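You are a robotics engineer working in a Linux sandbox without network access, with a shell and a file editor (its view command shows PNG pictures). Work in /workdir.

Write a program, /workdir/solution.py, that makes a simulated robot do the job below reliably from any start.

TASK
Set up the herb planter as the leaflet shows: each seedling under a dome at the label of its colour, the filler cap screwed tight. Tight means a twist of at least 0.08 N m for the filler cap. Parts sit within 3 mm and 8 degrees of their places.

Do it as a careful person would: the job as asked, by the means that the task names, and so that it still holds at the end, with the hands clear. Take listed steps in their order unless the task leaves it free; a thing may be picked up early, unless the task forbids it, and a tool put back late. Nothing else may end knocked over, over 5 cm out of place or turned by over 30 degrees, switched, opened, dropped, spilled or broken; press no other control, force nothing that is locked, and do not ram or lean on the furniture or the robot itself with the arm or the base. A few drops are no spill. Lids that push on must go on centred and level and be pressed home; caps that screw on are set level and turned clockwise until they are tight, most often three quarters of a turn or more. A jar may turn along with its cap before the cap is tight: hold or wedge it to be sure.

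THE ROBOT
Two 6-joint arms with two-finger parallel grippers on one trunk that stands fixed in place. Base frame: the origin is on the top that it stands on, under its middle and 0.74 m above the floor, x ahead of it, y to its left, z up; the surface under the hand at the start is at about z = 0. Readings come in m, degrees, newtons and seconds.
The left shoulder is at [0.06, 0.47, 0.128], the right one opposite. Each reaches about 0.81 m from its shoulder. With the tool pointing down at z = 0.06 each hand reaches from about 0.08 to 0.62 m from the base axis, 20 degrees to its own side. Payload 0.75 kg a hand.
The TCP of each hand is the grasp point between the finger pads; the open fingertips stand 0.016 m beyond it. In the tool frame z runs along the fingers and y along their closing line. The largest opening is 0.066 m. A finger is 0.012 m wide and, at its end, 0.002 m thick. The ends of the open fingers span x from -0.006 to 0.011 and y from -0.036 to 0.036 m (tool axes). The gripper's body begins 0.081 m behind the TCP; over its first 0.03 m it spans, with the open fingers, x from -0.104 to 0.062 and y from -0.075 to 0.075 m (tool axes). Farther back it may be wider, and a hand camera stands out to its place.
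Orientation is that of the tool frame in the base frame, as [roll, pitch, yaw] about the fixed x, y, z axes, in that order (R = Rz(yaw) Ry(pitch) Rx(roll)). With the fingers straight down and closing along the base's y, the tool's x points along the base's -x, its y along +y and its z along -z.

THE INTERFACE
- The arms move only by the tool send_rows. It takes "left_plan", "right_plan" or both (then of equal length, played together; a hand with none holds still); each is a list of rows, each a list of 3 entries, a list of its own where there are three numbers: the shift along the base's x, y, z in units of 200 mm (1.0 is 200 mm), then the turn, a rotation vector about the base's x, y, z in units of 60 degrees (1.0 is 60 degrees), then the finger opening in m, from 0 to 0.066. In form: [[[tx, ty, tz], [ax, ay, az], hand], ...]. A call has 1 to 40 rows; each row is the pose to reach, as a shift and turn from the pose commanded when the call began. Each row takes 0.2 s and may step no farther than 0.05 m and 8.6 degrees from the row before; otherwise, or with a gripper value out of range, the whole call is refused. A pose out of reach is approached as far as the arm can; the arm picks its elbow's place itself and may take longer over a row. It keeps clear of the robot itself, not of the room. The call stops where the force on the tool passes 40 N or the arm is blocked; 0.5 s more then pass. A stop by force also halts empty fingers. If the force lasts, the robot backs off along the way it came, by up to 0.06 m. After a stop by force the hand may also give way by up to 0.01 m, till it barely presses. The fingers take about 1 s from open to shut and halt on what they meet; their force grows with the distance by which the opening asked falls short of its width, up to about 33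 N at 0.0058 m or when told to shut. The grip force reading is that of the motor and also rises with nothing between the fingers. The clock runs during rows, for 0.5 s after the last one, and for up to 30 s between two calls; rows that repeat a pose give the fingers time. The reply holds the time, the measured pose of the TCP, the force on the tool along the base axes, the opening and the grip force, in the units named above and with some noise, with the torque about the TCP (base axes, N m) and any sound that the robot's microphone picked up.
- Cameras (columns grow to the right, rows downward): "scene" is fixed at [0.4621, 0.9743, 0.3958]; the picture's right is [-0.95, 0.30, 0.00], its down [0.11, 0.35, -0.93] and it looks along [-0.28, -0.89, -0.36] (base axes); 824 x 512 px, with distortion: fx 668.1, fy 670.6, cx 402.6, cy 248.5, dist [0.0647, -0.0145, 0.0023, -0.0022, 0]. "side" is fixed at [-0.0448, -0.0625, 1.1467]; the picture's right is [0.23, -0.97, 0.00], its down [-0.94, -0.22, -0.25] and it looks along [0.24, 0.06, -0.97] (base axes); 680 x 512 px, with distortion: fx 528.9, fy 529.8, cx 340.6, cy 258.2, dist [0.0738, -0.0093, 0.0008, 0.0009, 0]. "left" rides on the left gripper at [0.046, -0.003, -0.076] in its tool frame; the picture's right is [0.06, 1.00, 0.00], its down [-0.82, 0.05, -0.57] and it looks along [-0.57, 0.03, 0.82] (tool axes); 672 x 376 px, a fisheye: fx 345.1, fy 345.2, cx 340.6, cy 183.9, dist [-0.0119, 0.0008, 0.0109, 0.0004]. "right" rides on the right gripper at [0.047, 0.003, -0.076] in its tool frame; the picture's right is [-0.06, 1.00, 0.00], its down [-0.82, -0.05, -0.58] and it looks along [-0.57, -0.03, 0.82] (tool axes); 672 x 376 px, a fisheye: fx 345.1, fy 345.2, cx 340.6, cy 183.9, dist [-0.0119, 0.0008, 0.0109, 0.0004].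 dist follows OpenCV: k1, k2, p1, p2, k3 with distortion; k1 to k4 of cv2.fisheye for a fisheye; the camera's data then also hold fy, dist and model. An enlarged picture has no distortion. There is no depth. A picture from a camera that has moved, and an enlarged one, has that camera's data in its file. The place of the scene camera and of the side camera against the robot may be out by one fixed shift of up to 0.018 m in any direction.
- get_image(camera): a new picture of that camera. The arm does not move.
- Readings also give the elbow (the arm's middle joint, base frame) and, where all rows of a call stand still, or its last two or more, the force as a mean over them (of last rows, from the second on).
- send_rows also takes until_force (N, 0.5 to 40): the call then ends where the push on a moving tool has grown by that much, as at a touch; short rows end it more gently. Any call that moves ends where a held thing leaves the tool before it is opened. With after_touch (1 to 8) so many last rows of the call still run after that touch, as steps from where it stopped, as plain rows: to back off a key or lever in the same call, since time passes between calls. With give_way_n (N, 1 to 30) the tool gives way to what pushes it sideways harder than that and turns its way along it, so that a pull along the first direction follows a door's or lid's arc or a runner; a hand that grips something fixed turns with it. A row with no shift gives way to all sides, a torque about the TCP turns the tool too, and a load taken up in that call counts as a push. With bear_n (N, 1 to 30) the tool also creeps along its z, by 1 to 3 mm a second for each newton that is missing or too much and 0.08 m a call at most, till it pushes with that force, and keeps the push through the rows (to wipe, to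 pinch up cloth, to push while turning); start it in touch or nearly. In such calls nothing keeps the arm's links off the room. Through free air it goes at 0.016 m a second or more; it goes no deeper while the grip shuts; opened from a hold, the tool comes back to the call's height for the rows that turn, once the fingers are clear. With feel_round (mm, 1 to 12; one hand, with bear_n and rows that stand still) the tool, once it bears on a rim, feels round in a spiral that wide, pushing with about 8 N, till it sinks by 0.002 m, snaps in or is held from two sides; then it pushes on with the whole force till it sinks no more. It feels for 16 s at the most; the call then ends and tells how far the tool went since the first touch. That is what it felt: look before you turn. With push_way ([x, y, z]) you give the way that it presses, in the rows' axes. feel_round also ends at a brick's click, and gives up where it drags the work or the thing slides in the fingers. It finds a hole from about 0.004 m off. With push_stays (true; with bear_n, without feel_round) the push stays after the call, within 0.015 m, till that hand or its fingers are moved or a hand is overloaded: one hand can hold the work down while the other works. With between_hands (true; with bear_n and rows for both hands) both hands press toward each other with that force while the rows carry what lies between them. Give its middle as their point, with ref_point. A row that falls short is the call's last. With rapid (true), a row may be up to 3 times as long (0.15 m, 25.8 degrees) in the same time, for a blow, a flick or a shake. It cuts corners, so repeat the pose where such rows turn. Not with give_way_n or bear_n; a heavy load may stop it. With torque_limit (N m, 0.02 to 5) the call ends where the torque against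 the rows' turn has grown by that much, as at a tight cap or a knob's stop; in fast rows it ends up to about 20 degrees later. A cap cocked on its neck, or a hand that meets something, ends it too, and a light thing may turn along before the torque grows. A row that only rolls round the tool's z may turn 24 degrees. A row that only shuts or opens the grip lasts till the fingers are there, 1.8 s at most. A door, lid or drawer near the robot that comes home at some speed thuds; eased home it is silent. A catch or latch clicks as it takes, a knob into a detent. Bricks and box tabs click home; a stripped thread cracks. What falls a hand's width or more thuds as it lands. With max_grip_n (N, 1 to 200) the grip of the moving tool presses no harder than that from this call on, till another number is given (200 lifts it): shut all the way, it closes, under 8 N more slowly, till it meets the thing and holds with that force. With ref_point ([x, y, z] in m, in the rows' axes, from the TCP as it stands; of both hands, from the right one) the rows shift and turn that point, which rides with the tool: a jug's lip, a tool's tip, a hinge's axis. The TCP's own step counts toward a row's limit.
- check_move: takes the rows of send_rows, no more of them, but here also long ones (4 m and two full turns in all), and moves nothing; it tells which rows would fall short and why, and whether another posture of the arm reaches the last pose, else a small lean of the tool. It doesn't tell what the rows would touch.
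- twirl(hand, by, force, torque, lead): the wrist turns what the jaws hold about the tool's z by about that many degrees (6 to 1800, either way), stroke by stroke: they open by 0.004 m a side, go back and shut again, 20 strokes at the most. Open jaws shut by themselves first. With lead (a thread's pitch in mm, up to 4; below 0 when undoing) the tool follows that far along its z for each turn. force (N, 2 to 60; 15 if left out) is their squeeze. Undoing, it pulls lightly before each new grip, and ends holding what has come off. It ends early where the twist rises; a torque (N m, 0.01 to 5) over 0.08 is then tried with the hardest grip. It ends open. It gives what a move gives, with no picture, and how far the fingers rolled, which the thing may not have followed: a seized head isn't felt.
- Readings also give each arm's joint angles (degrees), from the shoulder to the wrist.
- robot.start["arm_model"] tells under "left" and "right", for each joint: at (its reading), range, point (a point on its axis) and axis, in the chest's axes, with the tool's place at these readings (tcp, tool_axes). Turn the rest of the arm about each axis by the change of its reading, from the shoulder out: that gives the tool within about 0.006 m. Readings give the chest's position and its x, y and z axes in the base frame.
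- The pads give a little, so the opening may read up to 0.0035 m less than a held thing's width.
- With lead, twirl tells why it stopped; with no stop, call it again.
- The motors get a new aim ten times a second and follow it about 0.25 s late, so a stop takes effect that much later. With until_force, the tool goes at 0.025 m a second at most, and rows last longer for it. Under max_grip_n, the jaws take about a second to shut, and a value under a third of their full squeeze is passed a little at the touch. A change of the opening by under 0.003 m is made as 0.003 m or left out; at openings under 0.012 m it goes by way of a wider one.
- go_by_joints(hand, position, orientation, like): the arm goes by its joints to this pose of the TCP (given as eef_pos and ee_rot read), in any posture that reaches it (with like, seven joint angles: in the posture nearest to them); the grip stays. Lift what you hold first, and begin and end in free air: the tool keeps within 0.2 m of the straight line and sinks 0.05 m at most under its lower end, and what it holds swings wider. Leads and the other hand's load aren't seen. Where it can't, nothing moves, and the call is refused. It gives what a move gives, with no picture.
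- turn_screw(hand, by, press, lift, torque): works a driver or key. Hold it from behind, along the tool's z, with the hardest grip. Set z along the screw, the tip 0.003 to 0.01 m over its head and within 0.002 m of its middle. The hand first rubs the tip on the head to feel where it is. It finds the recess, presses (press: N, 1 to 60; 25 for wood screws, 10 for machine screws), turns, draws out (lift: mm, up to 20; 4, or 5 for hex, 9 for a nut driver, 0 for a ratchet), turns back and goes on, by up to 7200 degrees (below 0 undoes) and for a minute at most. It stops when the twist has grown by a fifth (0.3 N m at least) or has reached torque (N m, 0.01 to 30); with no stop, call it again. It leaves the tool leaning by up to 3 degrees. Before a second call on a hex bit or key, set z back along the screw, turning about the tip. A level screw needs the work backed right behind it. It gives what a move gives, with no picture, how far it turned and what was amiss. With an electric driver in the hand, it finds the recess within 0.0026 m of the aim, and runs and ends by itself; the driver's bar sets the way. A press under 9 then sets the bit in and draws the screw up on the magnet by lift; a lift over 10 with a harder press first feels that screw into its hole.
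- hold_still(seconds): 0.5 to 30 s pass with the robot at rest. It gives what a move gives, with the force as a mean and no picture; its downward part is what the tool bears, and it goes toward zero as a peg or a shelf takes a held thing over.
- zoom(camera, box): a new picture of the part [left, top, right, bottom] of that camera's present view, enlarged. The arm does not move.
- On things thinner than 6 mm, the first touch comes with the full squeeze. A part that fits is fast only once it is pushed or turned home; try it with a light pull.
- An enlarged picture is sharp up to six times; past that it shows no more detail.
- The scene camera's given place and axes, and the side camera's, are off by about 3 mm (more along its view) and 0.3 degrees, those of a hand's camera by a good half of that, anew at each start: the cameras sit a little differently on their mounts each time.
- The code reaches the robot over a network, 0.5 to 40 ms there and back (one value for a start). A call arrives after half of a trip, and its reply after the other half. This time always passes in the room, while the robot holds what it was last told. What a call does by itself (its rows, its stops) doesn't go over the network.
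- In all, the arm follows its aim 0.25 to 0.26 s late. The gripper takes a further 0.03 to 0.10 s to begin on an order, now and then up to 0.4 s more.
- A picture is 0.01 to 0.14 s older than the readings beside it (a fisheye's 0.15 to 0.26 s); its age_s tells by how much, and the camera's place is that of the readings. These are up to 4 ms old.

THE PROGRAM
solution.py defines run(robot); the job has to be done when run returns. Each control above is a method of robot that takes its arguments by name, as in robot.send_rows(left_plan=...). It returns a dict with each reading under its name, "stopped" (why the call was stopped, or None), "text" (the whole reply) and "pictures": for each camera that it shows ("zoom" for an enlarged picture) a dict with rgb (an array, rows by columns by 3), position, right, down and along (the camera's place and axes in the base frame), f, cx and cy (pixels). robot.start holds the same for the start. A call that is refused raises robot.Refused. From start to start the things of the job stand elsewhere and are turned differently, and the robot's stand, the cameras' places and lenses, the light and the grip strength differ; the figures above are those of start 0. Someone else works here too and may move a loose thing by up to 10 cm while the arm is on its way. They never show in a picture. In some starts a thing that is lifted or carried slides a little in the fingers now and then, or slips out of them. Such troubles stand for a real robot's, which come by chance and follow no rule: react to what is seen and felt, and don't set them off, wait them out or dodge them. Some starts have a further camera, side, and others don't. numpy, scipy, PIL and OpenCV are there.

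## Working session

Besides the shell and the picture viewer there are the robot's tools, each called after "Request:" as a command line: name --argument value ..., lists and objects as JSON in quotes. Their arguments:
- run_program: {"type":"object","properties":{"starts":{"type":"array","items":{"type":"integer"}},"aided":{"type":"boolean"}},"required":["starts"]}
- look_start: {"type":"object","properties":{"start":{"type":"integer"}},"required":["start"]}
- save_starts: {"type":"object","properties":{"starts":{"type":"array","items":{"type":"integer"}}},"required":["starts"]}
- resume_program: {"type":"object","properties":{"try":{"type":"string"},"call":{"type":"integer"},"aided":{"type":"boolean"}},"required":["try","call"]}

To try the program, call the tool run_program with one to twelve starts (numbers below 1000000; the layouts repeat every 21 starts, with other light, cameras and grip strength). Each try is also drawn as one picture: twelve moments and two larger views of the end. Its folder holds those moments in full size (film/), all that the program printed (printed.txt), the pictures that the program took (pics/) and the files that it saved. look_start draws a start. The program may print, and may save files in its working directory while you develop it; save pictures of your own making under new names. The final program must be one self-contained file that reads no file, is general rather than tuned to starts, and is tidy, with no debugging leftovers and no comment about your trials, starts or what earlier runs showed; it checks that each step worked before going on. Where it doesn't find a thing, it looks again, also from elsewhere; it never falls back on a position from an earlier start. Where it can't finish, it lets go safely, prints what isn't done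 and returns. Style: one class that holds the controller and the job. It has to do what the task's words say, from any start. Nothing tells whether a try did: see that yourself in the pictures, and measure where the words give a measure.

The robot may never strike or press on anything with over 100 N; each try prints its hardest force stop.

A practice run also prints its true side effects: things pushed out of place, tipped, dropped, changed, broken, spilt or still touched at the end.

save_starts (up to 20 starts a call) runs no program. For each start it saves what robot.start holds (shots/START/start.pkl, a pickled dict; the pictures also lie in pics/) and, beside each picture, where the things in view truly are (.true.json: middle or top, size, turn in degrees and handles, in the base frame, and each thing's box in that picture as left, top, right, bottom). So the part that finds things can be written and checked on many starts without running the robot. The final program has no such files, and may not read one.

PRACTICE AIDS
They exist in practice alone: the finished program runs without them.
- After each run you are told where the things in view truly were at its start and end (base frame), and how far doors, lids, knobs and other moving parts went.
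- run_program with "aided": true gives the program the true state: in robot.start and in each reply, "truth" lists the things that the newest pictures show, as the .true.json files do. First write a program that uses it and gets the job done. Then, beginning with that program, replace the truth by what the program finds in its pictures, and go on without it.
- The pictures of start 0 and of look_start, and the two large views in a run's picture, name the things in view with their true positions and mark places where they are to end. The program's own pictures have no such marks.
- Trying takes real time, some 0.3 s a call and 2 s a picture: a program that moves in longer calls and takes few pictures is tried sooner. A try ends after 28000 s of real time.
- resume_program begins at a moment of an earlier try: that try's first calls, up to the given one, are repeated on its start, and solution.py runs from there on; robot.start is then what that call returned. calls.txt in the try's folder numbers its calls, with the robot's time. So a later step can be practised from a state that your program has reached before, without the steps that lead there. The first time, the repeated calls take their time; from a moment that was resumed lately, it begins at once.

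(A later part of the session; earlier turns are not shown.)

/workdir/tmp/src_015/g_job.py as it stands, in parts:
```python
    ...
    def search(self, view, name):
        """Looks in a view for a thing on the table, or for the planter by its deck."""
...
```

Request:
run_program --starts '[43,44,45,46,48,49,51,53,56,58,59,61]' --aided true

```text
start 43: the program ran to its end; ended at 1991 s after 612 calls; force stops 0; side effects: none; picture: runs/015_start43/film.png
truly, at the start (base frame, m): planter tank middle [0.254, 0.05, 0.035], turned -86.0 degrees; level float middle [0.135, -0.069, 0.045], turned -35.0 degrees; planter deck middle [0.438, 0.067, 0.021], turned -85.0 degrees; planting cup middle [0.178, 0.299, 0.024], turned -86.0 degrees; basil seedling middle [0.368, 0.281, 0.044], turned -96.0 degrees; seedling dome middle [0.3, -0.162, 0.035], turned -3.0 degrees; planting cup middle [0.264, 0.344, 0.024], turned 24.0 degrees; shiso seedling middle [0.388, 0.513, 0.04], turned 109.0 degrees; seedling dome middle [0.227, -0.258, 0.035], turned -90.0 degrees; planting cup middle [0.306, 0.55, 0.024], turned -101.0 degrees; chive seedling middle [0.375, 0.356, 0.044], turned -26.0 degrees; seedling dome middle [0.238, -0.388, 0.035], turned 39.0 degrees; lamp post middle [0.464, -0.325, 0.084], turned -116.0 degrees; lamp hood middle [0.513, 0.475, 0.015], turned -86.0 degrees; filler cap middle [0.468, -0.24, 0.008], turned 89.0 degrees; post holder middle [0.464, -0.325, 0.014], turned -116.0 degrees
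truly, at the end (base frame, m): planter tank middle [0.255, 0.049, 0.035], turned -86.0 degrees; level float middle [0.303, -0.071, 0.053], turned -128.0 degrees; planter deck middle [0.255, 0.049, 0.085], turned -86.0 degrees; planting cup middle [0.242, 0.048, 0.066], turned -66.0 degrees; basil seedling middle [0.237, 0.133, 0.086], turned -137.0 degrees; seedling dome middle [0.25, -0.036, 0.116], turned -49.0 degrees; planting cup middle [0.237, 0.132, 0.066], turned -18.0 degrees; shiso seedling middle [0.241, 0.049, 0.086], turned -65.0 degrees; seedling dome middle [0.242, 0.049, 0.116], turned 154.0 degrees; planting cup middle [0.249, -0.036, 0.066], turned 169.0 degrees; chive seedling middle [0.249, -0.037, 0.086], turned 170.0 degrees; seedling dome middle [0.351, 0.053, 0.029], turned 6.0 degrees; lamp post middle [0.297, 0.052, 0.159], turned -86.0 degrees; lamp hood middle [0.265, 0.051, 0.228], turned -86.0 degrees; filler cap middle [0.286, 0.177, 0.086], turned -10.0 degrees; seedling holder middle [0.375, 0.356, 0.012], turned -96.0 degrees
sabotage
sabotage
the right arm was stopped: stopped in row 10 (right hand): the held thing left the tool; the commanded pose is now the measured one
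the dome 1 is not where it was
the dome 1 is not where it was
the dome 1 is not where it was
the dome 1 is not where it was
the dome 1 is not where it was
the dome 1 is not where it was
the dome 1 is not where it was
the dome 1 is not where it was
the dome 1 cannot be found
the dome 1 cannot be found
the dome 1 cannot be found
the dome 1 cannot be found
the dome 1 cannot be found
the dome 1 cannot be found
the dome 1 cannot be found
the dome 1 cannot be found
the dome 1 cannot be found
the dome 1 cannot be found
the dome 1 cannot be found
the dome 1 cannot be found
the dome 1 cannot be found
sabotage
The planter is set up.
calls 612 real 3004

start 44: the program ran to its end; ended at 1602 s after 563 calls; force stops 0; side effects: none; picture: runs/015_start44/film.png
truly, at the start (base frame, m): planter tank middle [0.185, 0.01, 0.035], turned -90.0 degrees; level float middle [0.503, -0.29, 0.045], turned 100.0 degrees; planter deck middle [0.424, -0.035, 0.021], turned -80.0 degrees; planting cup middle [0.27, 0.453, 0.024], turned -95.0 degrees; basil seedling middle [0.366, 0.168, 0.04], turned -104.0 degrees; seedling dome middle [0.248, -0.188, 0.035], turned -87.0 degrees; planting cup middle [0.079, 0.306, 0.024], turned 133.0 degrees; shiso seedling middle [0.372, 0.392, 0.044], turned -50.0 degrees; seedling dome middle [0.211, -0.274, 0.035], turned -5.0 degrees; planting cup middle [0.17, 0.292, 0.024], turned -84.0 degrees; chive seedling middle [0.378, 0.317, 0.044], turned -15.0 degrees; seedling dome middle [0.147, -0.355, 0.035], turned 49.0 degrees; lamp post middle [0.33, -0.413, 0.084], turned -123.0 degrees; lamp hood middle [0.518, 0.417, 0.015], turned -88.0 degrees; filler cap middle [0.35, -0.25, 0.008], turned -124.0 degrees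; post holder middle [0.33, -0.413, 0.014], turned -123.0 degrees
truly, at the end (base frame, m): planter tank middle [0.185, 0.01, 0.035], turned -90.0 degrees; level float middle [0.224, -0.114, 0.053], turned 144.0 degrees; planter deck middle [0.184, 0.009, 0.085], turned -90.0 degrees; planting cup middle [0.172, -0.076, 0.066], turned -36.0 degrees; basil seedling middle [0.173, 0.093, 0.086], turned -135.0 degrees; seedling dome middle [0.172, -0.075, 0.116], turned 2.0 degrees; planting cup middle [0.173, 0.009, 0.066], turned 178.0 degrees; shiso seedling middle [0.173, 0.008, 0.086], turned -111.0 degrees; seedling dome middle [0.174, 0.094, 0.116], turned 175.0 degrees; planting cup middle [0.173, 0.094, 0.066], turned 29.0 degrees; chive seedling middle [0.173, -0.076, 0.086], turned 44.0 degrees; seedling dome middle [0.173, 0.009, 0.116], turned 172.0 degrees; lamp post middle [0.443, -0.088, 0.006], turned 30.0 degrees; lamp hood middle [0.518, 0.417, 0.015], turned -88.0 degrees; filler cap middle [0.226, 0.135, 0.086], turned -124.0 degrees; post holder middle [0.329, -0.413, 0.014], turned -123.0 degrees
sabotage
sabotage
the yellow is not where it was
sabotage
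sabotage
sabotage
the post was moved
no way to bring the post to its place
no way to bring the post to its place
no way to bring the post to its place
no way to bring the post to its place
no way to bring the post to its place
no way to bring the post to its place
no way to bring the post to its place
no way to bring the post to its place
no way to bring the post to its place
no way to bring the post to its place
no way to bring the post to its place
no way to bring the hood to its place
no way to bring the hood to its place
no way to bring the hood to its place
no way to bring the hood to its place
no way to bring the hood to its place
no way to bring the hood to its place
no way to bring the hood to its place
no way to bring the hood to its place
no way to bring the hood to its place
no way to bring the hood to its place
no way to bring the hood to its place
no way to bring the hood to its place
no way to bring the hood to its place
no way to bring the hood to its place
The planter is set up.
calls 563 real 2527

start 45: the program ran to its end; ended at 1274 s after 479 calls; force stops 0; side effects: none; picture: runs/015_start45/film.png
truly, at the start (base frame, m): planter tank middle [0.284, -0.068, 0.035], turned -93.0 degrees; level float middle [0.435, -0.293, 0.045], turned 37.0 degrees; planter deck middle [0.45, -0.05, 0.021], turned -92.0 degrees; planting cup middle [0.089, 0.112, 0.024], turned 129.0 degrees; basil seedling middle [0.174, 0.103, 0.04], turned 98.0 degrees; seedling dome middle [0.114, -0.246, 0.035], turned 17.0 degrees; planting cup middle [0.223, 0.18, 0.024], turned -98.0 degrees; shiso seedling middle [0.339, 0.363, 0.044], turned -50.0 degrees; seedling dome middle [0.248, -0.347, 0.035], turned 170.0 degrees; planting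 cup middle [0.214, 0.391, 0.024], turned 125.0 degrees; chive seedling middle [0.346, 0.288, 0.044], turned -15.0 degrees; seedling dome middle [0.22, -0.463, 0.035], turned 149.0 degrees; lamp post middle [0.449, -0.389, 0.084], turned -74.0 degrees; lamp hood middle [0.561, 0.314, 0.015], turned 2.0 degrees; filler cap middle [0.352, -0.32, 0.008], turned 59.0 degrees; seedling holder middle [0.346, 0.288, 0.012], turned -85.0 degrees
truly, at the end (base frame, m): planter tank middle [0.284, -0.068, 0.035], turned -93.0 degrees; level float middle [0.317, -0.194, 0.053], turned 20.0 degrees; planter deck middle [0.285, -0.069, 0.085], turned -93.0 degrees; planting cup middle [0.268, -0.153, 0.066], turned -113.0 degrees; basil seedling middle [0.278, 0.016, 0.086], turned 109.0 degrees; seedling dome middle [0.269, -0.153, 0.116], turned -1.0 degrees; planting cup middle [0.273, -0.069, 0.066], turned 93.0 degrees; shiso seedling middle [0.274, -0.068, 0.086], turned 128.0 degrees; seedling dome middle [0.278, 0.017, 0.116], turned 62.0 degrees; planting cup middle [0.278, 0.017, 0.066], turned 20.0 degrees; chive seedling middle [0.269, -0.154, 0.086], turned 147.0 degrees; seedling dome middle [0.274, -0.069, 0.116], turned -153.0 degrees; lamp post middle [0.327, -0.072, 0.159], turned 87.0 degrees; lamp hood middle [0.295, -0.071, 0.228], turned -93.0 degrees; filler cap middle [0.333, 0.055, 0.086], turned -130.0 degrees; seedling holder middle [0.346, 0.288, 0.012], turned -85.0 degrees
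sabotage
the cup 1 is not where it was
The planter is set up.
calls 479 real 1532

start 46: the program ran to its end; ended at 1240 s after 424 calls; force stops 0; side effects: none; picture: runs/015_start46/film.png
truly, at the start (base frame, m): planter tank middle [0.175, -0.021, 0.035], turned 106.0 degrees; level float middle [0.447, -0.395, 0.045], turned -35.0 degrees; planter deck middle [0.401, -0.071, 0.021], turned -87.0 degrees; planting cup middle [0.117, 0.22, 0.024], turned -64.0 degrees; basil seedling middle [0.338, 0.149, 0.044], turned -93.0 degrees; seedling dome middle [0.215, -0.247, 0.035], turned 33.0 degrees; planting cup middle [0.155, 0.361, 0.024], turned 86.0 degrees; shiso seedling middle [0.445, 0.328, 0.04], turned 164.0 degrees; seedling dome middle [0.303, -0.311, 0.035], turned 84.0 degrees; planting cup middle [0.227, 0.275, 0.024], turned -76.0 degrees; chive seedling middle [0.342, 0.224, 0.044], turned -23.0 degrees; seedling dome middle [0.208, -0.373, 0.035], turned 152.0 degrees; lamp post middle [0.341, -0.514, 0.084], turned -55.0 degrees; lamp hood middle [0.567, 0.302, 0.015], turned 85.0 degrees; filler cap middle [0.384, -0.385, 0.008], turned -162.0 degrees; post holder middle [0.341, -0.514, 0.014], turned -55.0 degrees
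truly, at the end (base frame, m): planter tank middle [0.175, -0.022, 0.035], turned 106.0 degrees; level float middle [0.483, -0.297, 0.009], turned -43.0 degrees; planter deck middle [0.175, -0.023, 0.085], turned 106.0 degrees; planting cup middle [0.187, -0.02, 0.066], turned -17.0 degrees; basil seedling middle [0.211, -0.102, 0.086], turned 29.0 degrees; seedling dome middle [0.21, -0.101, 0.116], turned 49.0 degrees; planting cup middle [0.163, 0.063, 0.066], turned 59.0 degrees; shiso seedling middle [0.187, -0.02, 0.086], turned 90.0 degrees; seedling dome middle [0.303, -0.311, 0.035], turned 84.0 degrees; planting cup middle [0.21, -0.101, 0.066], turned 45.0 degrees; chive seedling middle [0.342, 0.224, 0.044], turned -23.0 degrees; seedling dome middle [0.188, -0.019, 0.116], turned -161.0 degrees; lamp post middle [0.134, -0.035, 0.159], turned 106.0 degrees; lamp hood middle [0.165, -0.026, 0.228], turned 106.0 degrees; filler cap middle [0.171, -0.155, 0.086], turned 81.0 degrees; post holder middle [0.341, -0.514, 0.014], turned -55.0 degrees
sabotage
no way to bring the float to its place
no way to bring the float to its place
no way to bring the float to its place
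no way to bring the float to its place
no way to bring the float to its place
no way to bring the float to its place
no way to bring the float to its place
no way to bring the float to its place
no way to bring the float to its place
no way to bring the float to its place
no way to bring the float to its place
no way to bring the float to its place
no way to bring the float to its place
the left arm was stopped: stopped in row 32 (left hand): the held thing left the tool; the commanded pose is now the measured one
sabotage
no place to look from
no place to look from
no place to look from
no place to look from
no place to look from
the cup 3 cannot be found
the cup 3 cannot be found
the cup 3 cannot be found
the cup 3 cannot be found
the cup 3 cannot be found
the cup 3 cannot be found
the cup 3 cannot be found
the cup 3 cannot be found
the cup 3 cannot be found
the cup 3 cannot be found
the cup 3 cannot be found
the cup 3 cannot be found
the cup 3 cannot be found
the cup 3 cannot be found
the cup 3 cannot be found
the cup 3 cannot be found
the cup 3 cannot be found
the cup 3 cannot be found
the cup 3 cannot be found
the cup 3 cannot be found
the cup 3 cannot be found
the cup 3 cannot be found
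the cup 3 cannot be found
the cup 3 cannot be found
the cup 3 cannot be found
the cup 3 cannot be found
the cup 3 cannot be found
the cup 3 cannot be found
the cup 3 cannot be found
the cup 3 cannot be found
the cup 3 cannot be found
the cup 3 cannot be found
the cup 3 cannot be found
the cup 3 cannot be found
the cup 3 cannot be found
the cup 3 cannot be found
the cup 3 cannot be found
the cup 3 cannot be found
the cup 3 cannot be found
the cup 3 cannot be found
The planter is set up.
calls 424 real 1960

start 48: the program ran to its end; ended at 1880 s after 584 calls; force stops 0; side effects: hp dome on the floor; picture: runs/015_start48/film.png
truly, at the start (base frame, m): planter tank middle [0.26, 0.03, 0.035], turned -83.0 degrees; level float middle [0.418, -0.129, 0.045], turned 155.0 degrees; planter deck middle [0.432, 0.066, 0.021], turned -87.0 degrees; planting cup middle [0.209, 0.294, 0.024], turned 22.0 degrees; basil seedling middle [0.337, 0.303, 0.044], turned -90.0 degrees; seedling dome middle [0.305, -0.201, 0.035], turned 1.0 degrees; planting cup middle [0.086, 0.339, 0.024], turned 105.0 degrees; shiso seedling middle [0.418, 0.549, 0.04], turned 53.0 degrees; seedling dome middle [0.049, -0.125, 0.035], turned -95.0 degrees; planting cup middle [0.271, 0.554, 0.024], turned 92.0 degrees; chive seedling middle [0.337, 0.378, 0.044], turned -20.0 degrees; seedling dome middle [0.281, -0.303, 0.035], turned 166.0 degrees; lamp post middle [0.392, -0.332, 0.084], turned -76.0 degrees; lamp hood middle [0.544, 0.384, 0.015], turned -11.0 degrees; filler cap middle [0.445, -0.22, 0.008], turned -3.0 degrees; post holder middle [0.392, -0.332, 0.014], turned -76.0 degrees
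truly, at the end (base frame, m): planter tank middle [0.26, 0.029, 0.035], turned -83.0 degrees; level float middle [0.313, -0.089, 0.053], turned 161.0 degrees; planter deck middle [0.26, 0.029, 0.085], turned -84.0 degrees; planting cup middle [0.239, 0.112, 0.066], turned -2.0 degrees; basil seedling middle [0.241, 0.112, 0.086], turned -115.0 degrees; seedling dome middle [0.258, -0.058, 0.116], turned 22.0 degrees; planting cup middle [0.259, -0.058, 0.066], turned -99.0 degrees; shiso seedling middle [0.248, 0.026, 0.086], turned -31.0 degrees; seedling dome middle [-0.114, -0.2, -0.711], turned -31.0 degrees; planting cup middle [0.248, 0.027, 0.066], turned 37.0 degrees; chive seedling middle [0.26, -0.059, 0.086], turned 130.0 degrees; seedling dome middle [0.24, 0.112, 0.116], turned -38.0 degrees; lamp post middle [0.302, 0.033, 0.159], turned 96.0 degrees; lamp hood middle [0.271, 0.03, 0.228], turned -84.0 degrees; filler cap middle [0.287, 0.158, 0.086], turned 94.0 degrees; seedling holder middle [0.34, 0.378, 0.012], turned -89.0 degrees
the deck is not where it was
the fingers met something at the deck
sabotage
sabotage
sabotage
the dome 2 is not where it was
the dome 2 is not where it was
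the dome 2 is not where it was
the dome 2 is not where it was
the dome 2 is not where it was
the dome 2 is not where it was
the dome 2 is not where it was
the dome 2 cannot be found
the dome 2 cannot be found
the dome 2 cannot be found
the dome 2 cannot be found
the dome 2 cannot be found
the dome 2 cannot be found
the dome 2 cannot be found
the dome 2 cannot be found
the dome 2 cannot be found
the dome 2 cannot be found
the dome 2 cannot be found
the dome 2 cannot be found
the dome 2 cannot be found
sabotage
The planter is set up.
calls 584 real 2785

start 49: the program ran to its end; ended at 1585 s after 531 calls; force stops 0; side effects: none; picture: runs/015_start49/film.png
truly, at the start (base frame, m): planter tank middle [0.189, -0.105, 0.035], turned -80.0 degrees; level float middle [0.337, -0.444, 0.045], turned -82.0 degrees; planter deck middle [0.426, -0.158, 0.021], turned -88.0 degrees; planting cup middle [0.286, 0.144, 0.024], turned -95.0 degrees; basil seedling middle [0.361, 0.046, 0.04], turned -32.0 degrees; seedling dome middle [0.175, -0.339, 0.035], turned -55.0 degrees; planting cup middle [0.216, 0.367, 0.024], turned -15.0 degrees; shiso seedling middle [0.258, 0.268, 0.04], turned 15.0 degrees; seedling dome middle [0.242, -0.45, 0.035], turned -2.0 degrees; planting cup middle [0.465, 0.041, 0.024], turned -92.0 degrees; chive seedling middle [0.149, 0.225, 0.04], turned -68.0 degrees; seedling dome middle [0.206, -0.591, 0.035], turned 162.0 degrees; lamp post middle [0.352, -0.51, 0.084], turned -87.0 degrees; lamp hood middle [0.55, 0.276, 0.015], turned 8.0 degrees; filler cap middle [0.401, -0.378, 0.008], turned 6.0 degrees; seedling holder middle [0.36, 0.224, 0.012], turned -90.0 degrees
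truly, at the end (base frame, m): planter tank middle [0.189, -0.105, 0.035], turned -80.0 degrees; level float middle [0.249, -0.22, 0.053], turned 18.0 degrees; planter deck middle [0.189, -0.106, 0.085], turned -80.0 degrees; planting cup middle [0.178, -0.108, 0.066], turned 107.0 degrees; basil seedling middle [0.162, -0.026, 0.086], turned -51.0 degrees; seedling dome middle [0.162, -0.025, 0.116], turned -30.0 degrees; planting cup middle [0.162, -0.025, 0.066], turned -64.0 degrees; shiso seedling middle [0.179, -0.108, 0.086], turned -175.0 degrees; seedling dome middle [0.178, -0.108, 0.116], turned 69.0 degrees; planting cup middle [0.193, -0.191, 0.066], turned -144.0 degrees; chive seedling middle [0.193, -0.192, 0.086], turned -5.0 degrees; seedling dome middle [0.193, -0.191, 0.116], turned -97.0 degrees; lamp post middle [0.259, -0.515, 0.022], turned 70.0 degrees; lamp hood middle [0.55, 0.276, 0.015], turned 8.0 degrees; filler cap middle [0.207, 0.026, 0.086], turned -118.0 degrees; post holder middle [0.352, -0.51, 0.014], turned -87.0 degrees
the right arm was stopped: stopped in row 7 (right hand): the held thing left the tool; the commanded pose is now the measured one
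the right arm was stopped: stopped in row 9 (right hand): the held thing left the tool; the commanded pose is now the measured one
the cup 3 is not where it was
the cup 3 is not where it was
the cup 3 is not where it was
the cup 3 is not where it was
the cup 3 is not where it was
the cup 3 is not where it was
sabotage
sabotage
the post is not where it was
no way to bring the post to its place
no way to bring the post to its place
no way to bring the post to its place
no way to bring the post to its place
no way to bring the post to its place
no way to bring the post to its place
no way to bring the post to its place
no way to bring the post to its place
no way to bring the post to its place
no way to bring the post to its place
no way to bring the post to its place
no way to bring the post to its place
no way to bring the hood to its place
no way to bring the hood to its place
no way to bring the hood to its place
no way to bring the hood to its place
no way to bring the hood to its place
no way to bring the hood to its place
no way to bring the hood to its place
no way to bring the hood to its place
no way to bring the hood to its place
no way to bring the hood to its place
no way to bring the hood to its place
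no way to bring the hood to its place
no way to bring the hood to its place
no way to bring the hood to its place
The planter is set up.
calls 531 real 2490

start 51: the program ran to its end; ended at 2682 s after 867 calls; force stops 0; side effects: none; picture: runs/015_start51/film.png
truly, at the start (base frame, m): planter tank middle [0.241, -0.072, 0.035], turned -101.0 degrees; level float middle [0.362, -0.439, 0.045], turned 142.0 degrees; planter deck middle [0.422, -0.158, 0.021], turned -91.0 degrees; planting cup middle [0.192, 0.223, 0.024], turned -145.0 degrees; basil seedling middle [0.475, 0.084, 0.04], turned -54.0 degrees; seedling dome middle [0.108, -0.305, 0.035], turned -176.0 degrees; planting cup middle [0.271, 0.401, 0.024], turned 74.0 degrees; shiso seedling middle [0.34, 0.3, 0.044], turned -62.0 degrees; seedling dome middle [0.292, -0.345, 0.035], turned -149.0 degrees; planting cup middle [0.081, 0.32, 0.024], turned -164.0 degrees; chive seedling middle [0.33, 0.225, 0.044], turned -27.0 degrees; seedling dome middle [0.245, -0.491, 0.035], turned -10.0 degrees; lamp post middle [0.459, -0.473, 0.084], turned -70.0 degrees; lamp hood middle [0.469, 0.283, 0.015], turned 90.0 degrees; filler cap middle [0.413, -0.367, 0.008], turned -116.0 degrees; seedling holder middle [0.33, 0.225, 0.012], turned -97.0 degrees
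truly, at the end (base frame, m): planter tank middle [0.241, -0.072, 0.035], turned -101.0 degrees; level float middle [0.255, -0.201, 0.053], turned 175.0 degrees; planter deck middle [0.242, -0.072, 0.085], turned -101.0 degrees; planting cup middle [0.19, 0.41, 0.024], turned 155.0 degrees; basil seedling middle [0.317, 0.421, 0.04], turned -60.0 degrees; seedling dome middle [0.231, -0.069, 0.116], turned 173.0 degrees; planting cup middle [0.23, -0.07, 0.066], turned -132.0 degrees; shiso seedling middle [0.231, -0.069, 0.086], turned 107.0 degrees; seedling dome middle [0.169, 0.302, 0.035], turned -51.0 degrees; planting cup middle [0.214, -0.153, 0.066], turned 50.0 degrees; chive seedling middle [0.257, 0.112, 0.019], turned -144.0 degrees; seedling dome middle [0.214, -0.153, 0.116], turned 54.0 degrees; lamp post middle [0.283, -0.08, 0.159], turned 79.0 degrees; lamp hood middle [0.252, -0.074, 0.228], turned -101.0 degrees; filler cap middle [0.306, 0.044, 0.086], turned -35.0 degrees; post holder middle [0.46, -0.473, 0.014], turned -70.0 degrees
sabotage
the cup 1 is not where it was
the left arm was stopped: out of reach
the left arm was stopped: out of reach
the left arm was stopped: out of reach
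the cup 1 is not where it was
the left arm was stopped: out of reach
the left arm was stopped: out of reach
the left arm was stopped: out of reach
the left arm was stopped: out of reach
the cup 1 is not where it was
the cup 1 is not where it was
the left arm was stopped: out of reach
the left arm was stopped: out of reach
the left arm was stopped: out of reach
the left arm was stopped: out of reach
the left arm was stopped: out of reach
the tank is not where it was
the cup 1 is not where it was
the tank is not where it was
the left arm was stopped: out of reach
the tank is not where it was
the tank is not where it was
the tank is not where it was
the tank is not where it was
the tank is not where it was
the tank is not where it was
the tank is not where it was
the tank is not where it was
sabotage
no way to bring the yellow to its place
the cup 1 is not where it was
no way to bring the yellow to its place
no way to bring the yellow to its place
no way to bring the yellow to its place
no way to bring the yellow to its place
no way to bring the yellow to its place
no way to bring the yellow to its place
no way to bring the yellow to its place
no way to bring the yellow to its place
no way to bring the yellow to its place
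no way to bring the yellow to its place
no way to bring the yellow to its place
no way to bring the yellow to its place
the tank is not where it was
the tank is not where it was
the tank is not where it was
the tank is not where it was
the tank is not where it was
the tank is not where it was
the tank is not where it was
the tank is not where it was
the tank is not where it was
the tank is not where it was
the tank is not where it was
The planter is set up.
calls 867 real 3554

start 53: the program ran to its end; ended at 1167 s after 420 calls; force stops 3, the hardest at 51 N; side effects: hp cap is still touched; picture: runs/015_start53/film.png
truly, at the start (base frame, m): planter tank middle [0.286, 0.014, 0.035], turned -90.0 degrees; level float middle [0.075, -0.279, 0.045], turned 97.0 degrees; planter deck middle [0.445, -0.017, 0.021], turned -95.0 degrees; planting cup middle [0.166, 0.128, 0.024], turned -27.0 degrees; basil seedling middle [0.294, 0.235, 0.04], turned 9.0 degrees; seedling dome middle [0.108, -0.202, 0.035], turned 68.0 degrees; planting cup middle [0.199, 0.278, 0.024], turned 40.0 degrees; shiso seedling middle [0.372, 0.502, 0.04], turned -58.0 degrees; seedling dome middle [0.26, -0.214, 0.035], turned 88.0 degrees; planting cup middle [0.213, 0.484, 0.024], turned -156.0 degrees; chive seedling middle [0.378, 0.315, 0.044], turned -22.0 degrees; seedling dome middle [0.279, -0.422, 0.035], turned 175.0 degrees; lamp post middle [0.486, -0.341, 0.084], turned -90.0 degrees; lamp hood middle [0.488, 0.372, 0.015], turned -93.0 degrees; filler cap middle [0.285, -0.298, 0.008], turned 148.0 degrees; seedling holder middle [0.378, 0.315, 0.012], turned -92.0 degrees
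truly, at the end (base frame, m): planter tank middle [0.285, 0.011, 0.035], turned -90.0 degrees; level float middle [0.325, -0.113, 0.053], turned 61.0 degrees; planter deck middle [0.335, 0.441, 0.168], turned 39.0 degrees; planting cup middle [0.166, 0.128, 0.024], turned -27.0 degrees; basil seedling middle [0.294, 0.235, 0.04], turned 9.0 degrees; seedling dome middle [0.108, -0.202, 0.035], turned 68.0 degrees; planting cup middle [0.199, 0.278, 0.024], turned 40.0 degrees; shiso seedling middle [0.322, 0.515, 0.019], turned -123.0 degrees; seedling dome middle [0.26, -0.214, 0.035], turned 88.0 degrees; planting cup middle [0.213, 0.484, 0.024], turned -156.0 degrees; chive seedling middle [0.37, 0.303, 0.044], turned -21.0 degrees; seedling dome middle [0.279, -0.422, 0.035], turned 175.0 degrees; lamp post middle [0.486, -0.341, 0.084], turned -90.0 degrees; lamp hood middle [0.606, 0.356, 0.015], turned -92.0 degrees; filler cap middle [0.282, 0.44, 0.289], turned 148.0 degrees; seedling holder middle [0.371, 0.303, 0.012], turned -85.0 degrees
annot be found
the tank cannot be found
the tank cannot be found
the tank cannot be found
the tank cannot be found
the tank cannot be found
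the tank cannot be found
the tank cannot be found
the tank cannot be found
the tank cannot be found
the tank cannot be found
the tank cannot be found
the tank cannot be found
the tank cannot be found
the tank cannot be found
the tank cannot be found
the tank cannot be found
the tank cannot be found
the tank cannot be found
the tank cannot be found
the tank cannot be found
the tank cannot be found
the tank cannot be found
the tank cannot be found
the tank cannot be found
the tank cannot be found
the tank cannot be found
the tank cannot be found
the tank cannot be found
the tank cannot be found
the tank cannot be found
the tank cannot be found
the tank cannot be found
the tank cannot be found
the tank cannot be found
the tank cannot be found
the tank cannot be found
the tank cannot be found
the tank cannot be found
the tank cannot be found
the tank cannot be found
the tank cannot be found
the tank cannot be found
the tank cannot be found
the tank cannot be found
the tank cannot be found
the tank cannot be found
the tank cannot be found
the tank cannot be found
the tank cannot be found
the tank cannot be found
the tank cannot be found
the tank cannot be found
the tank cannot be found
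the tank cannot be found
the tank cannot be found
the tank cannot be found
the tank cannot be found
the tank cannot be found
the tank cannot be found
the tank cannot be found
the tank cannot be found
the tank cannot be found
the tank cannot be found
the tank cannot be found
the tank cannot be found
the tank cannot be found
the tank cannot be found
the tank cannot be found
the tank cannot be found
the tank cannot be found
the tank cannot be found
the tank cannot be found
the tank cannot be found
the tank cannot be found
the tank cannot be found
the tank cannot be found
the tank cannot be found
the tank cannot be found
the tank cannot be found
the tank cannot be found
the tank cannot be found
the tank cannot be found
the tank cannot be found
the tank cannot be found
the tank cannot be found
the tank cannot be found
the tank cannot be found
the tank cannot be found
the left arm was stopped: stopped in row 3 (left hand): the force on the tool passed its limit at 51 N (the readings are from after the stop); the commanded pose is now the measured one
no spot to put the cap down
no spot to put the cap down
The planter is set up.
calls 420 real 1985

start 56: the program ran to its end; ended at 1457 s after 488 calls; force stops 5, the hardest at 41 N; side effects: none; picture: runs/015_start56/film.png
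truly, at the start (base frame, m): planter tank middle [0.27, -0.086, 0.035], turned -90.0 degrees; level float middle [0.078, -0.311, 0.045], turned -124.0 degrees; planter deck middle [0.429, -0.093, 0.021], turned -87.0 degrees; planting cup middle [0.145, 0.079, 0.024], turned -175.0 degrees; basil seedling middle [0.317, 0.117, 0.04], turned 145.0 degrees; seedling dome middle [0.055, -0.157, 0.035], turned 145.0 degrees; planting cup middle [0.138, 0.197, 0.024], turned 130.0 degrees; shiso seedling middle [0.342, 0.334, 0.044], turned -49.0 degrees; seedling dome middle [0.273, -0.301, 0.035], turned 76.0 degrees; planting cup middle [0.194, 0.371, 0.024], turned 146.0 degrees; chive seedling middle [0.246, 0.216, 0.04], turned 173.0 degrees; seedling dome middle [0.283, -0.475, 0.035], turned 15.0 degrees; lamp post middle [0.456, -0.442, 0.084], turned -103.0 degrees; lamp hood middle [0.544, 0.302, 0.015], turned 36.0 degrees; filler cap middle [0.351, -0.286, 0.008], turned -41.0 degrees; seedling holder middle [0.35, 0.259, 0.012], turned -84.0 degrees
truly, at the end (base frame, m): planter tank middle [0.27, -0.086, 0.035], turned -90.0 degrees; level float middle [0.087, -0.326, 0.009], turned 135.0 degrees; planter deck middle [0.27, -0.085, 0.085], turned -90.0 degrees; planting cup middle [0.258, -0.169, 0.066], turned 161.0 degrees; basil seedling middle [0.257, 0.0, 0.086], turned 130.0 degrees; seedling dome middle [0.258, -0.086, 0.116], turned 116.0 degrees; planting cup middle [0.258, -0.086, 0.066], turned -19.0 degrees; shiso seedling middle [0.259, -0.086, 0.086], turned 117.0 degrees; seedling dome middle [0.258, 0.0, 0.116], turned 87.0 degrees; planting cup middle [0.257, 0.0, 0.066], turned 117.0 degrees; chive seedling middle [0.258,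 -0.169, 0.086], turned 31.0 degrees; seedling dome middle [0.258, -0.17, 0.116], turned 76.0 degrees; lamp post middle [0.455, -0.399, 0.01], turned 85.0 degrees; lamp hood middle [0.544, 0.302, 0.015], turned 36.0 degrees; filler cap middle [0.311, 0.041, 0.086], turned -26.0 degrees; post holder middle [0.454, -0.444, 0.014], turned -106.0 degrees
 to bring the float to its place
no way to bring the float to its place
no way to bring the float to its place
no way to bring the float to its place
no way to bring the float to its place
no way to bring the float to its place
no way to bring the float to its place
no way to bring the float to its place
no way to bring the float to its place
no way to bring the float to its place
no way to bring the float to its place
no way to bring the float to its place
the cap is not where it was
the left arm was stopped: stopped in row 4 (left hand): the force on the tool passed its limit at 40 N (the readings are from after the stop); the commanded pose is now the measured one
the left arm was stopped: stopped in row 3 (left hand): the force on the tool passed its limit at 40 N (the readings are from after the stop); the commanded pose is now the measured one
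the left arm was stopped: stopped in row 3 (left hand): the force on the tool passed its limit at 40 N (the readings are from after the stop); the commanded pose is now the measured one
the left arm was stopped: stopped in row 3 (left hand): the force on the tool passed its limit at 40 N (the readings are from after the stop); the commanded pose is now the measured one
sabotage
sabotage
the right arm was stopped: out of reach
sabotage
the post is not in the grip
the post is not in the grip
the right arm was stopped: stopped in row 5 (right hand): the force on the tool passed its limit at 41 N (the readings are from after the stop); the commanded pose is now the measured one
no way to bring the post to its place
no way to bring the post to its place
no way to bring the post to its place
no way to bring the post to its place
no way to bring the post to its place
no way to bring the post to its place
no way to bring the post to its place
no way to bring the post to its place
no way to bring the post to its place
no way to bring the post to its place
no way to bring the hood to its place
no way to bring the hood to its place
no way to bring the hood to its place
no way to bring the hood to its place
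no way to bring the hood to its place
no way to bring the hood to its place
no way to bring the hood to its place
no way to bring the hood to its place
no way to bring the hood to its place
no way to bring the hood to its place
no way to bring the hood to its place
no way to bring the hood to its place
no way to bring the hood to its place
no way to bring the hood to its place
The planter is set up.
calls 488 real 2649

start 58: the program ran to its end; ended at 2037 s after 674 calls; force stops 0; side effects: none; picture: runs/015_start58/film.png
truly, at the start (base frame, m): planter tank middle [0.226, -0.092, 0.035], turned -99.0 degrees; level float middle [0.38, -0.319, 0.045], turned -91.0 degrees; planter deck middle [0.404, -0.066, 0.021], turned -91.0 degrees; planting cup middle [0.077, 0.139, 0.024], turned -36.0 degrees; basil seedling middle [0.363, 0.161, 0.044], turned -92.0 degrees; seedling dome middle [0.219, -0.303, 0.035], turned -90.0 degrees; planting cup middle [0.271, 0.159, 0.024], turned -7.0 degrees; shiso seedling middle [0.184, 0.286, 0.04], turned -133.0 degrees; seedling dome middle [0.299, -0.395, 0.035], turned -91.0 degrees; planting cup middle [0.208, 0.388, 0.024], turned -83.0 degrees; chive seedling middle [0.365, 0.236, 0.044], turned -22.0 degrees; seedling dome middle [0.217, -0.438, 0.035], turned 70.0 degrees; lamp post middle [0.416, -0.468, 0.084], turned -102.0 degrees; lamp hood middle [0.515, 0.259, 0.015], turned -90.0 degrees; filler cap middle [0.435, -0.343, 0.008], turned -133.0 degrees; seedling holder middle [0.365, 0.236, 0.012], turned -92.0 degrees
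truly, at the end (base frame, m): planter tank middle [0.226, -0.093, 0.035], turned -99.0 degrees; level float middle [0.247, -0.225, 0.053], turned -61.0 degrees; planter deck middle [0.298, -0.11, 0.089], turned -123.0 degrees; planting cup middle [0.292, -0.101, 0.095], turned 22.0 degrees; basil seedling middle [0.339, -0.036, 0.072], turned -139.0 degrees; seedling dome middle [0.545, -0.077, 0.035], turned -166.0 degrees; planting cup middle [0.236, -0.17, 0.104], turned -137.0 degrees; shiso seedling middle [0.311, -0.101, 0.102], turned -35.0 degrees; seedling dome middle [0.419, -0.387, 0.029], turned -85.0 degrees; planting cup middle [0.327, -0.034, 0.057], turned -139.0 degrees; chive seedling middle [0.25, -0.172, 0.119], turned 121.0 degrees; seedling dome middle [0.497, -0.125, 0.029], turned 83.0 degrees; lamp post middle [0.371, -0.142, 0.125], turned -122.0 degrees; lamp hood middle [0.246, -0.071, 0.045], turned -100.0 degrees; filler cap middle [0.39, -0.033, 0.033], turned 73.0 degrees; post holder middle [0.415, -0.468, 0.014], turned -102.0 degrees
sabotage
sabotage
sabotage
the dome 1 is not where it was
the fingers met something at the dome 1
the dome 1 is not where it was
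no way to bring the dome 1 to its place
no way to bring the dome 1 to its place
no way to bring the dome 1 to its place
no way to bring the dome 1 to its place
no way to bring the dome 1 to its place
no way to bring the dome 1 to its place
no way to bring the dome 1 to its place
no way to bring the dome 1 to its place
no way to bring the dome 1 to its place
no way to bring the dome 1 to its place
no way to bring the dome 1 to its place
sabotage
the left arm was stopped: stopped in row 9 (left hand): the held thing left the tool; the commanded pose is now the measured one
sabotage
the hood is not where it was
the hood cannot be found
the hood cannot be found
the hood cannot be found
the hood cannot be found
the hood cannot be found
the hood cannot be found
the hood cannot be found
the hood cannot be found
the hood cannot be found
the hood cannot be found
The planter is set up.
calls 674 real 3011

start 59: the program ran to its end; ended at 1480 s after 537 calls; force stops 0; side effects: none; picture: runs/015_start59/film.png
truly, at the start (base frame, m): planter tank middle [0.22, 0.012, 0.035], turned -104.0 degrees; level float middle [0.439, -0.321, 0.045], turned 82.0 degrees; planter deck middle [0.414, -0.058, 0.021], turned 95.0 degrees; planting cup middle [0.246, 0.225, 0.024], turned -74.0 degrees; basil seedling middle [0.36, 0.249, 0.044], turned -90.0 degrees; seedling dome middle [0.283, -0.231, 0.035], turned -91.0 degrees; planting cup middle [0.153, 0.23, 0.024], turned 154.0 degrees; shiso seedling middle [0.302, 0.476, 0.04], turned 12.0 degrees; seedling dome middle [0.215, -0.31, 0.035], turned -174.0 degrees; planting cup middle [0.209, 0.405, 0.024], turned 3.0 degrees; chive seedling middle [0.279, 0.319, 0.04], turned 136.0 degrees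; seedling dome middle [0.281, -0.48, 0.035], turned 112.0 degrees; lamp post middle [0.376, -0.42, 0.084], turned -91.0 degrees; lamp hood middle [0.459, 0.379, 0.015], turned 89.0 degrees; filler cap middle [0.367, -0.266, 0.008], turned -57.0 degrees; seedling holder middle [0.36, 0.324, 0.012], turned -90.0 degrees
truly, at the end (base frame, m): planter tank middle [0.219, 0.012, 0.035], turned -104.0 degrees; level float middle [0.227, -0.118, 0.053], turned 129.0 degrees; planter deck middle [0.219, 0.012, 0.085], turned -104.0 degrees; planting cup middle [0.208, 0.015, 0.066], turned -73.0 degrees; basil seedling middle [0.229, 0.096, 0.086], turned -119.0 degrees; seedling dome middle [0.209, 0.014, 0.116], turned -60.0 degrees; planting cup middle [0.188, -0.068, 0.066], turned -86.0 degrees; shiso seedling middle [0.209, 0.013, 0.086], turned -63.0 degrees; seedling dome middle [0.23, 0.097, 0.116], turned 52.0 degrees; planting cup middle [0.229, 0.096, 0.066], turned -129.0 degrees; chive seedling middle [0.188, -0.069, 0.086], turned -73.0 degrees; seedling dome middle [0.189, -0.068, 0.116], turned 40.0 degrees; lamp post middle [0.261, 0.002, 0.159], turned -104.0 degrees; lamp hood middle [0.23, 0.011, 0.228], turned -104.0 degrees; filler cap middle [0.29, 0.124, 0.086], turned -40.0 degrees; post holder middle [0.377, -0.421, 0.014], turned -91.0 degrees
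sabotage
sabotage
sabotage
The planter is set up.
calls 537 real 1839

start 61: the program ran to its end; ended at 1242 s after 468 calls; force stops 0; side effects: none; picture: runs/015_start61/film.png
truly, at the start (base frame, m): planter tank middle [0.231, -0.072, 0.035], turned -86.0 degrees; level float middle [0.275, -0.259, 0.045], turned -52.0 degrees; planter deck middle [0.423, -0.078, 0.021], turned -85.0 degrees; planting cup middle [0.169, 0.157, 0.024], turned 124.0 degrees; basil seedling middle [0.264, 0.141, 0.04], turned -91.0 degrees; seedling dome middle [0.079, -0.265, 0.035], turned 8.0 degrees; planting cup middle [0.308, 0.383, 0.024], turned 107.0 degrees; shiso seedling middle [0.36, 0.299, 0.044], turned -55.0 degrees; seedling dome middle [0.251, -0.33, 0.035], turned 10.0 degrees; planting cup middle [0.23, 0.254, 0.024], turned -137.0 degrees; chive seedling middle [0.36, 0.224, 0.044], turned -20.0 degrees; seedling dome middle [0.282, -0.438, 0.035], turned -135.0 degrees; lamp post middle [0.481, -0.451, 0.084], turned -123.0 degrees; lamp hood middle [0.523, 0.287, 0.015], turned -132.0 degrees; filler cap middle [0.48, -0.279, 0.008], turned 76.0 degrees; seedling holder middle [0.36, 0.224, 0.012], turned -90.0 degrees
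truly, at the end (base frame, m): planter tank middle [0.231, -0.072, 0.035], turned -86.0 degrees; level float middle [0.279, -0.192, 0.053], turned -48.0 degrees; planter deck middle [0.232, -0.072, 0.085], turned -86.0 degrees; planting cup middle [0.22, -0.073, 0.066], turned -23.0 degrees; basil seedling middle [0.215, 0.011, 0.086], turned -101.0 degrees; seedling dome middle [0.221, -0.073, 0.116], turned -18.0 degrees; planting cup middle [0.214, 0.012, 0.066], turned 125.0 degrees; shiso seedling middle [0.221, -0.074, 0.086], turned 55.0 degrees; seedling dome middle [0.215, 0.012, 0.116], turned 44.0 degrees; planting cup middle [0.226, -0.158, 0.066], turned 32.0 degrees; chive seedling middle [0.226, -0.159, 0.086], turned 149.0 degrees; seedling dome middle [0.226, -0.158, 0.116], turned -85.0 degrees; lamp post middle [0.274, -0.069, 0.159], turned -86.0 degrees; lamp hood middle [0.243, -0.071, 0.228], turned -86.0 degrees; filler cap middle [0.198, -0.075, 0.016], turned 82.0 degrees; post holder middle [0.481, -0.451, 0.014], turned -123.0 degrees
the cap is not where it was
sabotage
no place to look from
no place to look from
no place to look from
no place to look from
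no place to look from
the cap cannot be found
the cap cannot be found
the cap cannot be found
the cap cannot be found
the cap cannot be found
the cap cannot be found
the cap cannot be found
the cap cannot be found
the cap cannot be found
the cap cannot be found
the cap cannot be found
the cap cannot be found
sabotage
sabotage
The planter is set up.
calls 468 real 1527
```

```bash
cd /workdir && cat > exp/ev.py <<'EOF'
import sys,re,glob
run=sys.argv[1]; ks=sys.argv[2:] or [f.split('start')[1] for f in sorted(glob.glob(f'/workdir/runs/{run}_start*'))]
for k in ks:
    out=[]; last=None; rep=0; after=False
    for l in open(f'/workdir/runs/{run}_start{k}/dev.txt'):
        w=l.split()
        if len(w)<4: continue
        if w[3]=='MISSING': after=True
        t=re.sub(r'\[ +','[',' '.join(w[3:])); t=re.sub(r'(-?\d+)\.\d\d(?=[ \]])',r'\1',t)
        if w[3] in('TROUBLE','SABOTAGE','FAILED','WIGGLE') or w[3]=='DROPPED' and w[4]!='to' or w[3]=='FOUND' and after or w[3]=='MISSING' and len(w[4])>2:
            if t=='TROUBLE sabotage': continue
            t=t.replace('TROUBLE ','!').replace('the ','').replace(' is not where it was',' lost').replace('arm was stopped: stopped in row','row').replace('; commanded pose is now measured one','').replace('(readings are from after stop)','')
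            if w[3]=='FAILED': m=re.search(r"'centre': (\[.*?\]).*'tilt': (\d+)",l); t=' '.join(w[3:5])+(' %s %s'%m.groups() if m else '')
            if w[3]=='FOUND': t=re.sub(r' yaw.*','',t)
            if t==last: rep+=1; continue
            if rep: out[-1]+=' x%d'%(rep+1)
            last,rep=t,0; out.append(w[0]+' '+t[:90])
    print('==',k,' | '.join(out)[:int(__import__('os').environ.get('W',1100))])
EOF
python3 exp/ev.py 015 43 44 45 46 48 49
```

```text
== 43 44 MISSING ['sleeve', 'post'] | 60 SABOTAGE float [156 -48 110] tilt 19 | 62 DROPPED float [158 -48 110] | 71 FOUND fallen float [141 -67 15] err [-5 0 0] tilt 96.9/97 | 305 SABOTAGE purple [369 495 102] tilt 15 | 307 DROPPED purple [368 494 102] | 316 FOUND fallen purple [360 495 13] err [-1 -1 0] tilt 81.2/82 | 369 !right row 10 (right hand): held thing left tool | 370 DROPPED dome 1 [243 59 200] | 378 !dome 1 lost x8 | 456 !dome 1 cannot be found x13 | 456 FAILED dome [0.351, 0.053, 0.029] 136 | 486 SABOTAGE dome 3 [306 -113 93] tilt 18 | 488 DROPPED dome 3 [307 -113 91] | 499 FOUND fallen dome 3 [354 -293 29] err [-5 -2 0] tilt 90.0/90 | 516 WIGGLE dome 3 0.9000 | 517 WIGGLE dome 3 1.8000 | 602 WIGGLE hood 0.9000 | 603 WIGGLE hood 1.8000
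== 44 44 MISSING ['cup 3', 'sleeve', 'post'] | 83 FOUND cup 3 [277 450 0] err [7 -2 0] tilt 0.0/0 | 212 SABOTAGE cup 1 [163 222 94] tilt 16 | 214 DROPPED cup 1 [162 221 95] | 225 FOUND fallen cup 1 [110 218 17] err [5 -2 1] tilt 72.1/72 | 333 SABOTAGE yellow [357 282 77] tilt 11 | 335 DROPPED yellow [357 282 78] | 366 !yellow lost | 374 FOUND fallen yellow [192 297 14] err [6 -2 0] tilt 82.7/82 | 441 SABOTAGE dome 2 [172 -367 77] tilt 16 | 443 DROPPED dome 2 [173 -368 77] | 452 FOUND fallen dome 2 [214 -386 0] err [3 -2 0] tilt 0.0/0 | 484 SABOTAGE dome 3 [256 -211 100] tilt 17 | 486 DROPPED dome 3 [256 -211 100] | 495 FOUND fallen dome 3 [268 -251 0] err [3 -2 -0] tilt 0.0/0 | 522 SABOTAGE post [373 -361 104] tilt 23 | 524 DROPPED post [374 -363 105] | 533 FOUND fallen post [438 -372 10] err [5 -6 3] tilt 91.0/90 | 561 !post was moved | 561 !no way to bring post to its place x11 | 561 FAILED post [0.443, -0.088, 0.006] 90 | 561 !no way to bring hood to its place x14 | 561 FAILED hood [0.518, 0.417, 0.015] 0
== 45 44 MISSING ['sleeve', 'post'] | 121 SABOTAGE cap [355 -308 75] tilt 26 | 123 DROPPED cap [355 -308 75] | 194 !cup 1 lost | 196 FOUND cup 1 [290 451 -0] err [1 2 -0] tilt 0.0/0 | 415 WIGGLE post 0.9000 | 470 WIGGLE hood 0.9000 | 471 WIGGLE hood 1.8000
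== 46 44 MISSING ['sleeve', 'post'] | 60 SABOTAGE float [436 -347 103] tilt 18 | 62 DROPPED float [436 -347 104] | 71 FOUND fallen float [450 -331 13] err [-3 -1 -0] tilt 96.6/97 | 71 !no way to bring float to its place x13 | 71 FAILED float [0.483, -0.297, 0.009] 97 | 214 !left row 32 (left hand): held thing left tool | 215 DROPPED cup 3 [179 107 141] | 224 FOUND fallen cup 3 [186 120 78] err [-1 -0 0] tilt 0.3/0 | 232 SABOTAGE cup 3 [177 70 140] tilt 11 | 234 DROPPED cup 3 [177 70 141] | 235 !no place to look from x5 | 279 !cup 3 cannot be found x12 | 279 FAILED cup [0.163, 0.063, 0.066] 0 | 330 !cup 3 cannot be found x14 | 330 FAILED yellow [0.342, 0.224, 0.044] 0 | 372 !cup 3 cannot be found x14 | 372 FAILED dome [0.303, -0.311, 0.035] 0
== 48 44 MISSING ['sleeve', 'post'] | 76 !deck lost | 78 FOUND deck [430 -3 -0] err [-2 -5 3] tilt 0.0/0 | 87 !fingers met something at deck | 259 SABOTAGE green [331 271 79] tilt 26 | 261 DROPPED green [331 271 80] | 278 FOUND fallen green [375 41 14] err [0 -3 1] tilt 81.2/82 | 330 SABOTAGE yellow [298 313 120] tilt 26 | 332 DROPPED yellow [298 313 120] | 345 FOUND fallen yellow [122 277 13] err [3 -2 0] tilt 81.2/82 | 361 WIGGLE yellow 0.9000 | 362 WIGGLE yellow 1.8000 | 399 SABOTAGE dome 2 [66 -99 105] tilt 23 | 401 DROPPED dome 2 [69 -100 105] | 409 !dome 2 lost x7 | 478 !dome 2 cannot be found x13 | 478 FAILED dome [0.24, 0.112, 0.116] 0 | 545 SABOTAGE hood [513 349 61] tilt 18 | 547 DROPPED hood [513 349 61]
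== 49 45 MISSING ['sleeve', 'post'] | 85 !right row 7 (right hand): held thing left tool | 86 DROPPED deck [434 -152 122] | 117 WIGGLE deck 0.9000 | 241 !right row 9 (right hand): held thing left tool | 242 DROPPED cup 3 [186 -188 91] | 249 !cup 3 lost x6 | 320 FOUND fallen cup 3 [186 -179 69] err [-6 1 0] tilt 37.9/38 | 400 SABOTAGE yellow [156 217 87] tilt 18 | 402 DROPPED yellow [156 217 88] | 411 FOUND fallen yellow [148 203 14] err [-8 2 0] tilt 82.7/82 | 505 SABOTAGE post [371 -508 95] tilt 18 | 507 DROPPED post [371 -508 96] | 517 FOUND fallen post [774 -547 19] err [455 -47 48] tilt 50.6/101 | 520 !post lost | 530 FOUND fallen post [742 -473 64] err [459 35 118] tilt 18.2/101 | 530 !no way to bring post to its place x12 | 530 FAILED post [0.259, -0.515, 0.022] 101 | 530 !no way to bring hood to its place x14 | 530 FAILED hood [0.55, 0.276, 0.015] 0
```

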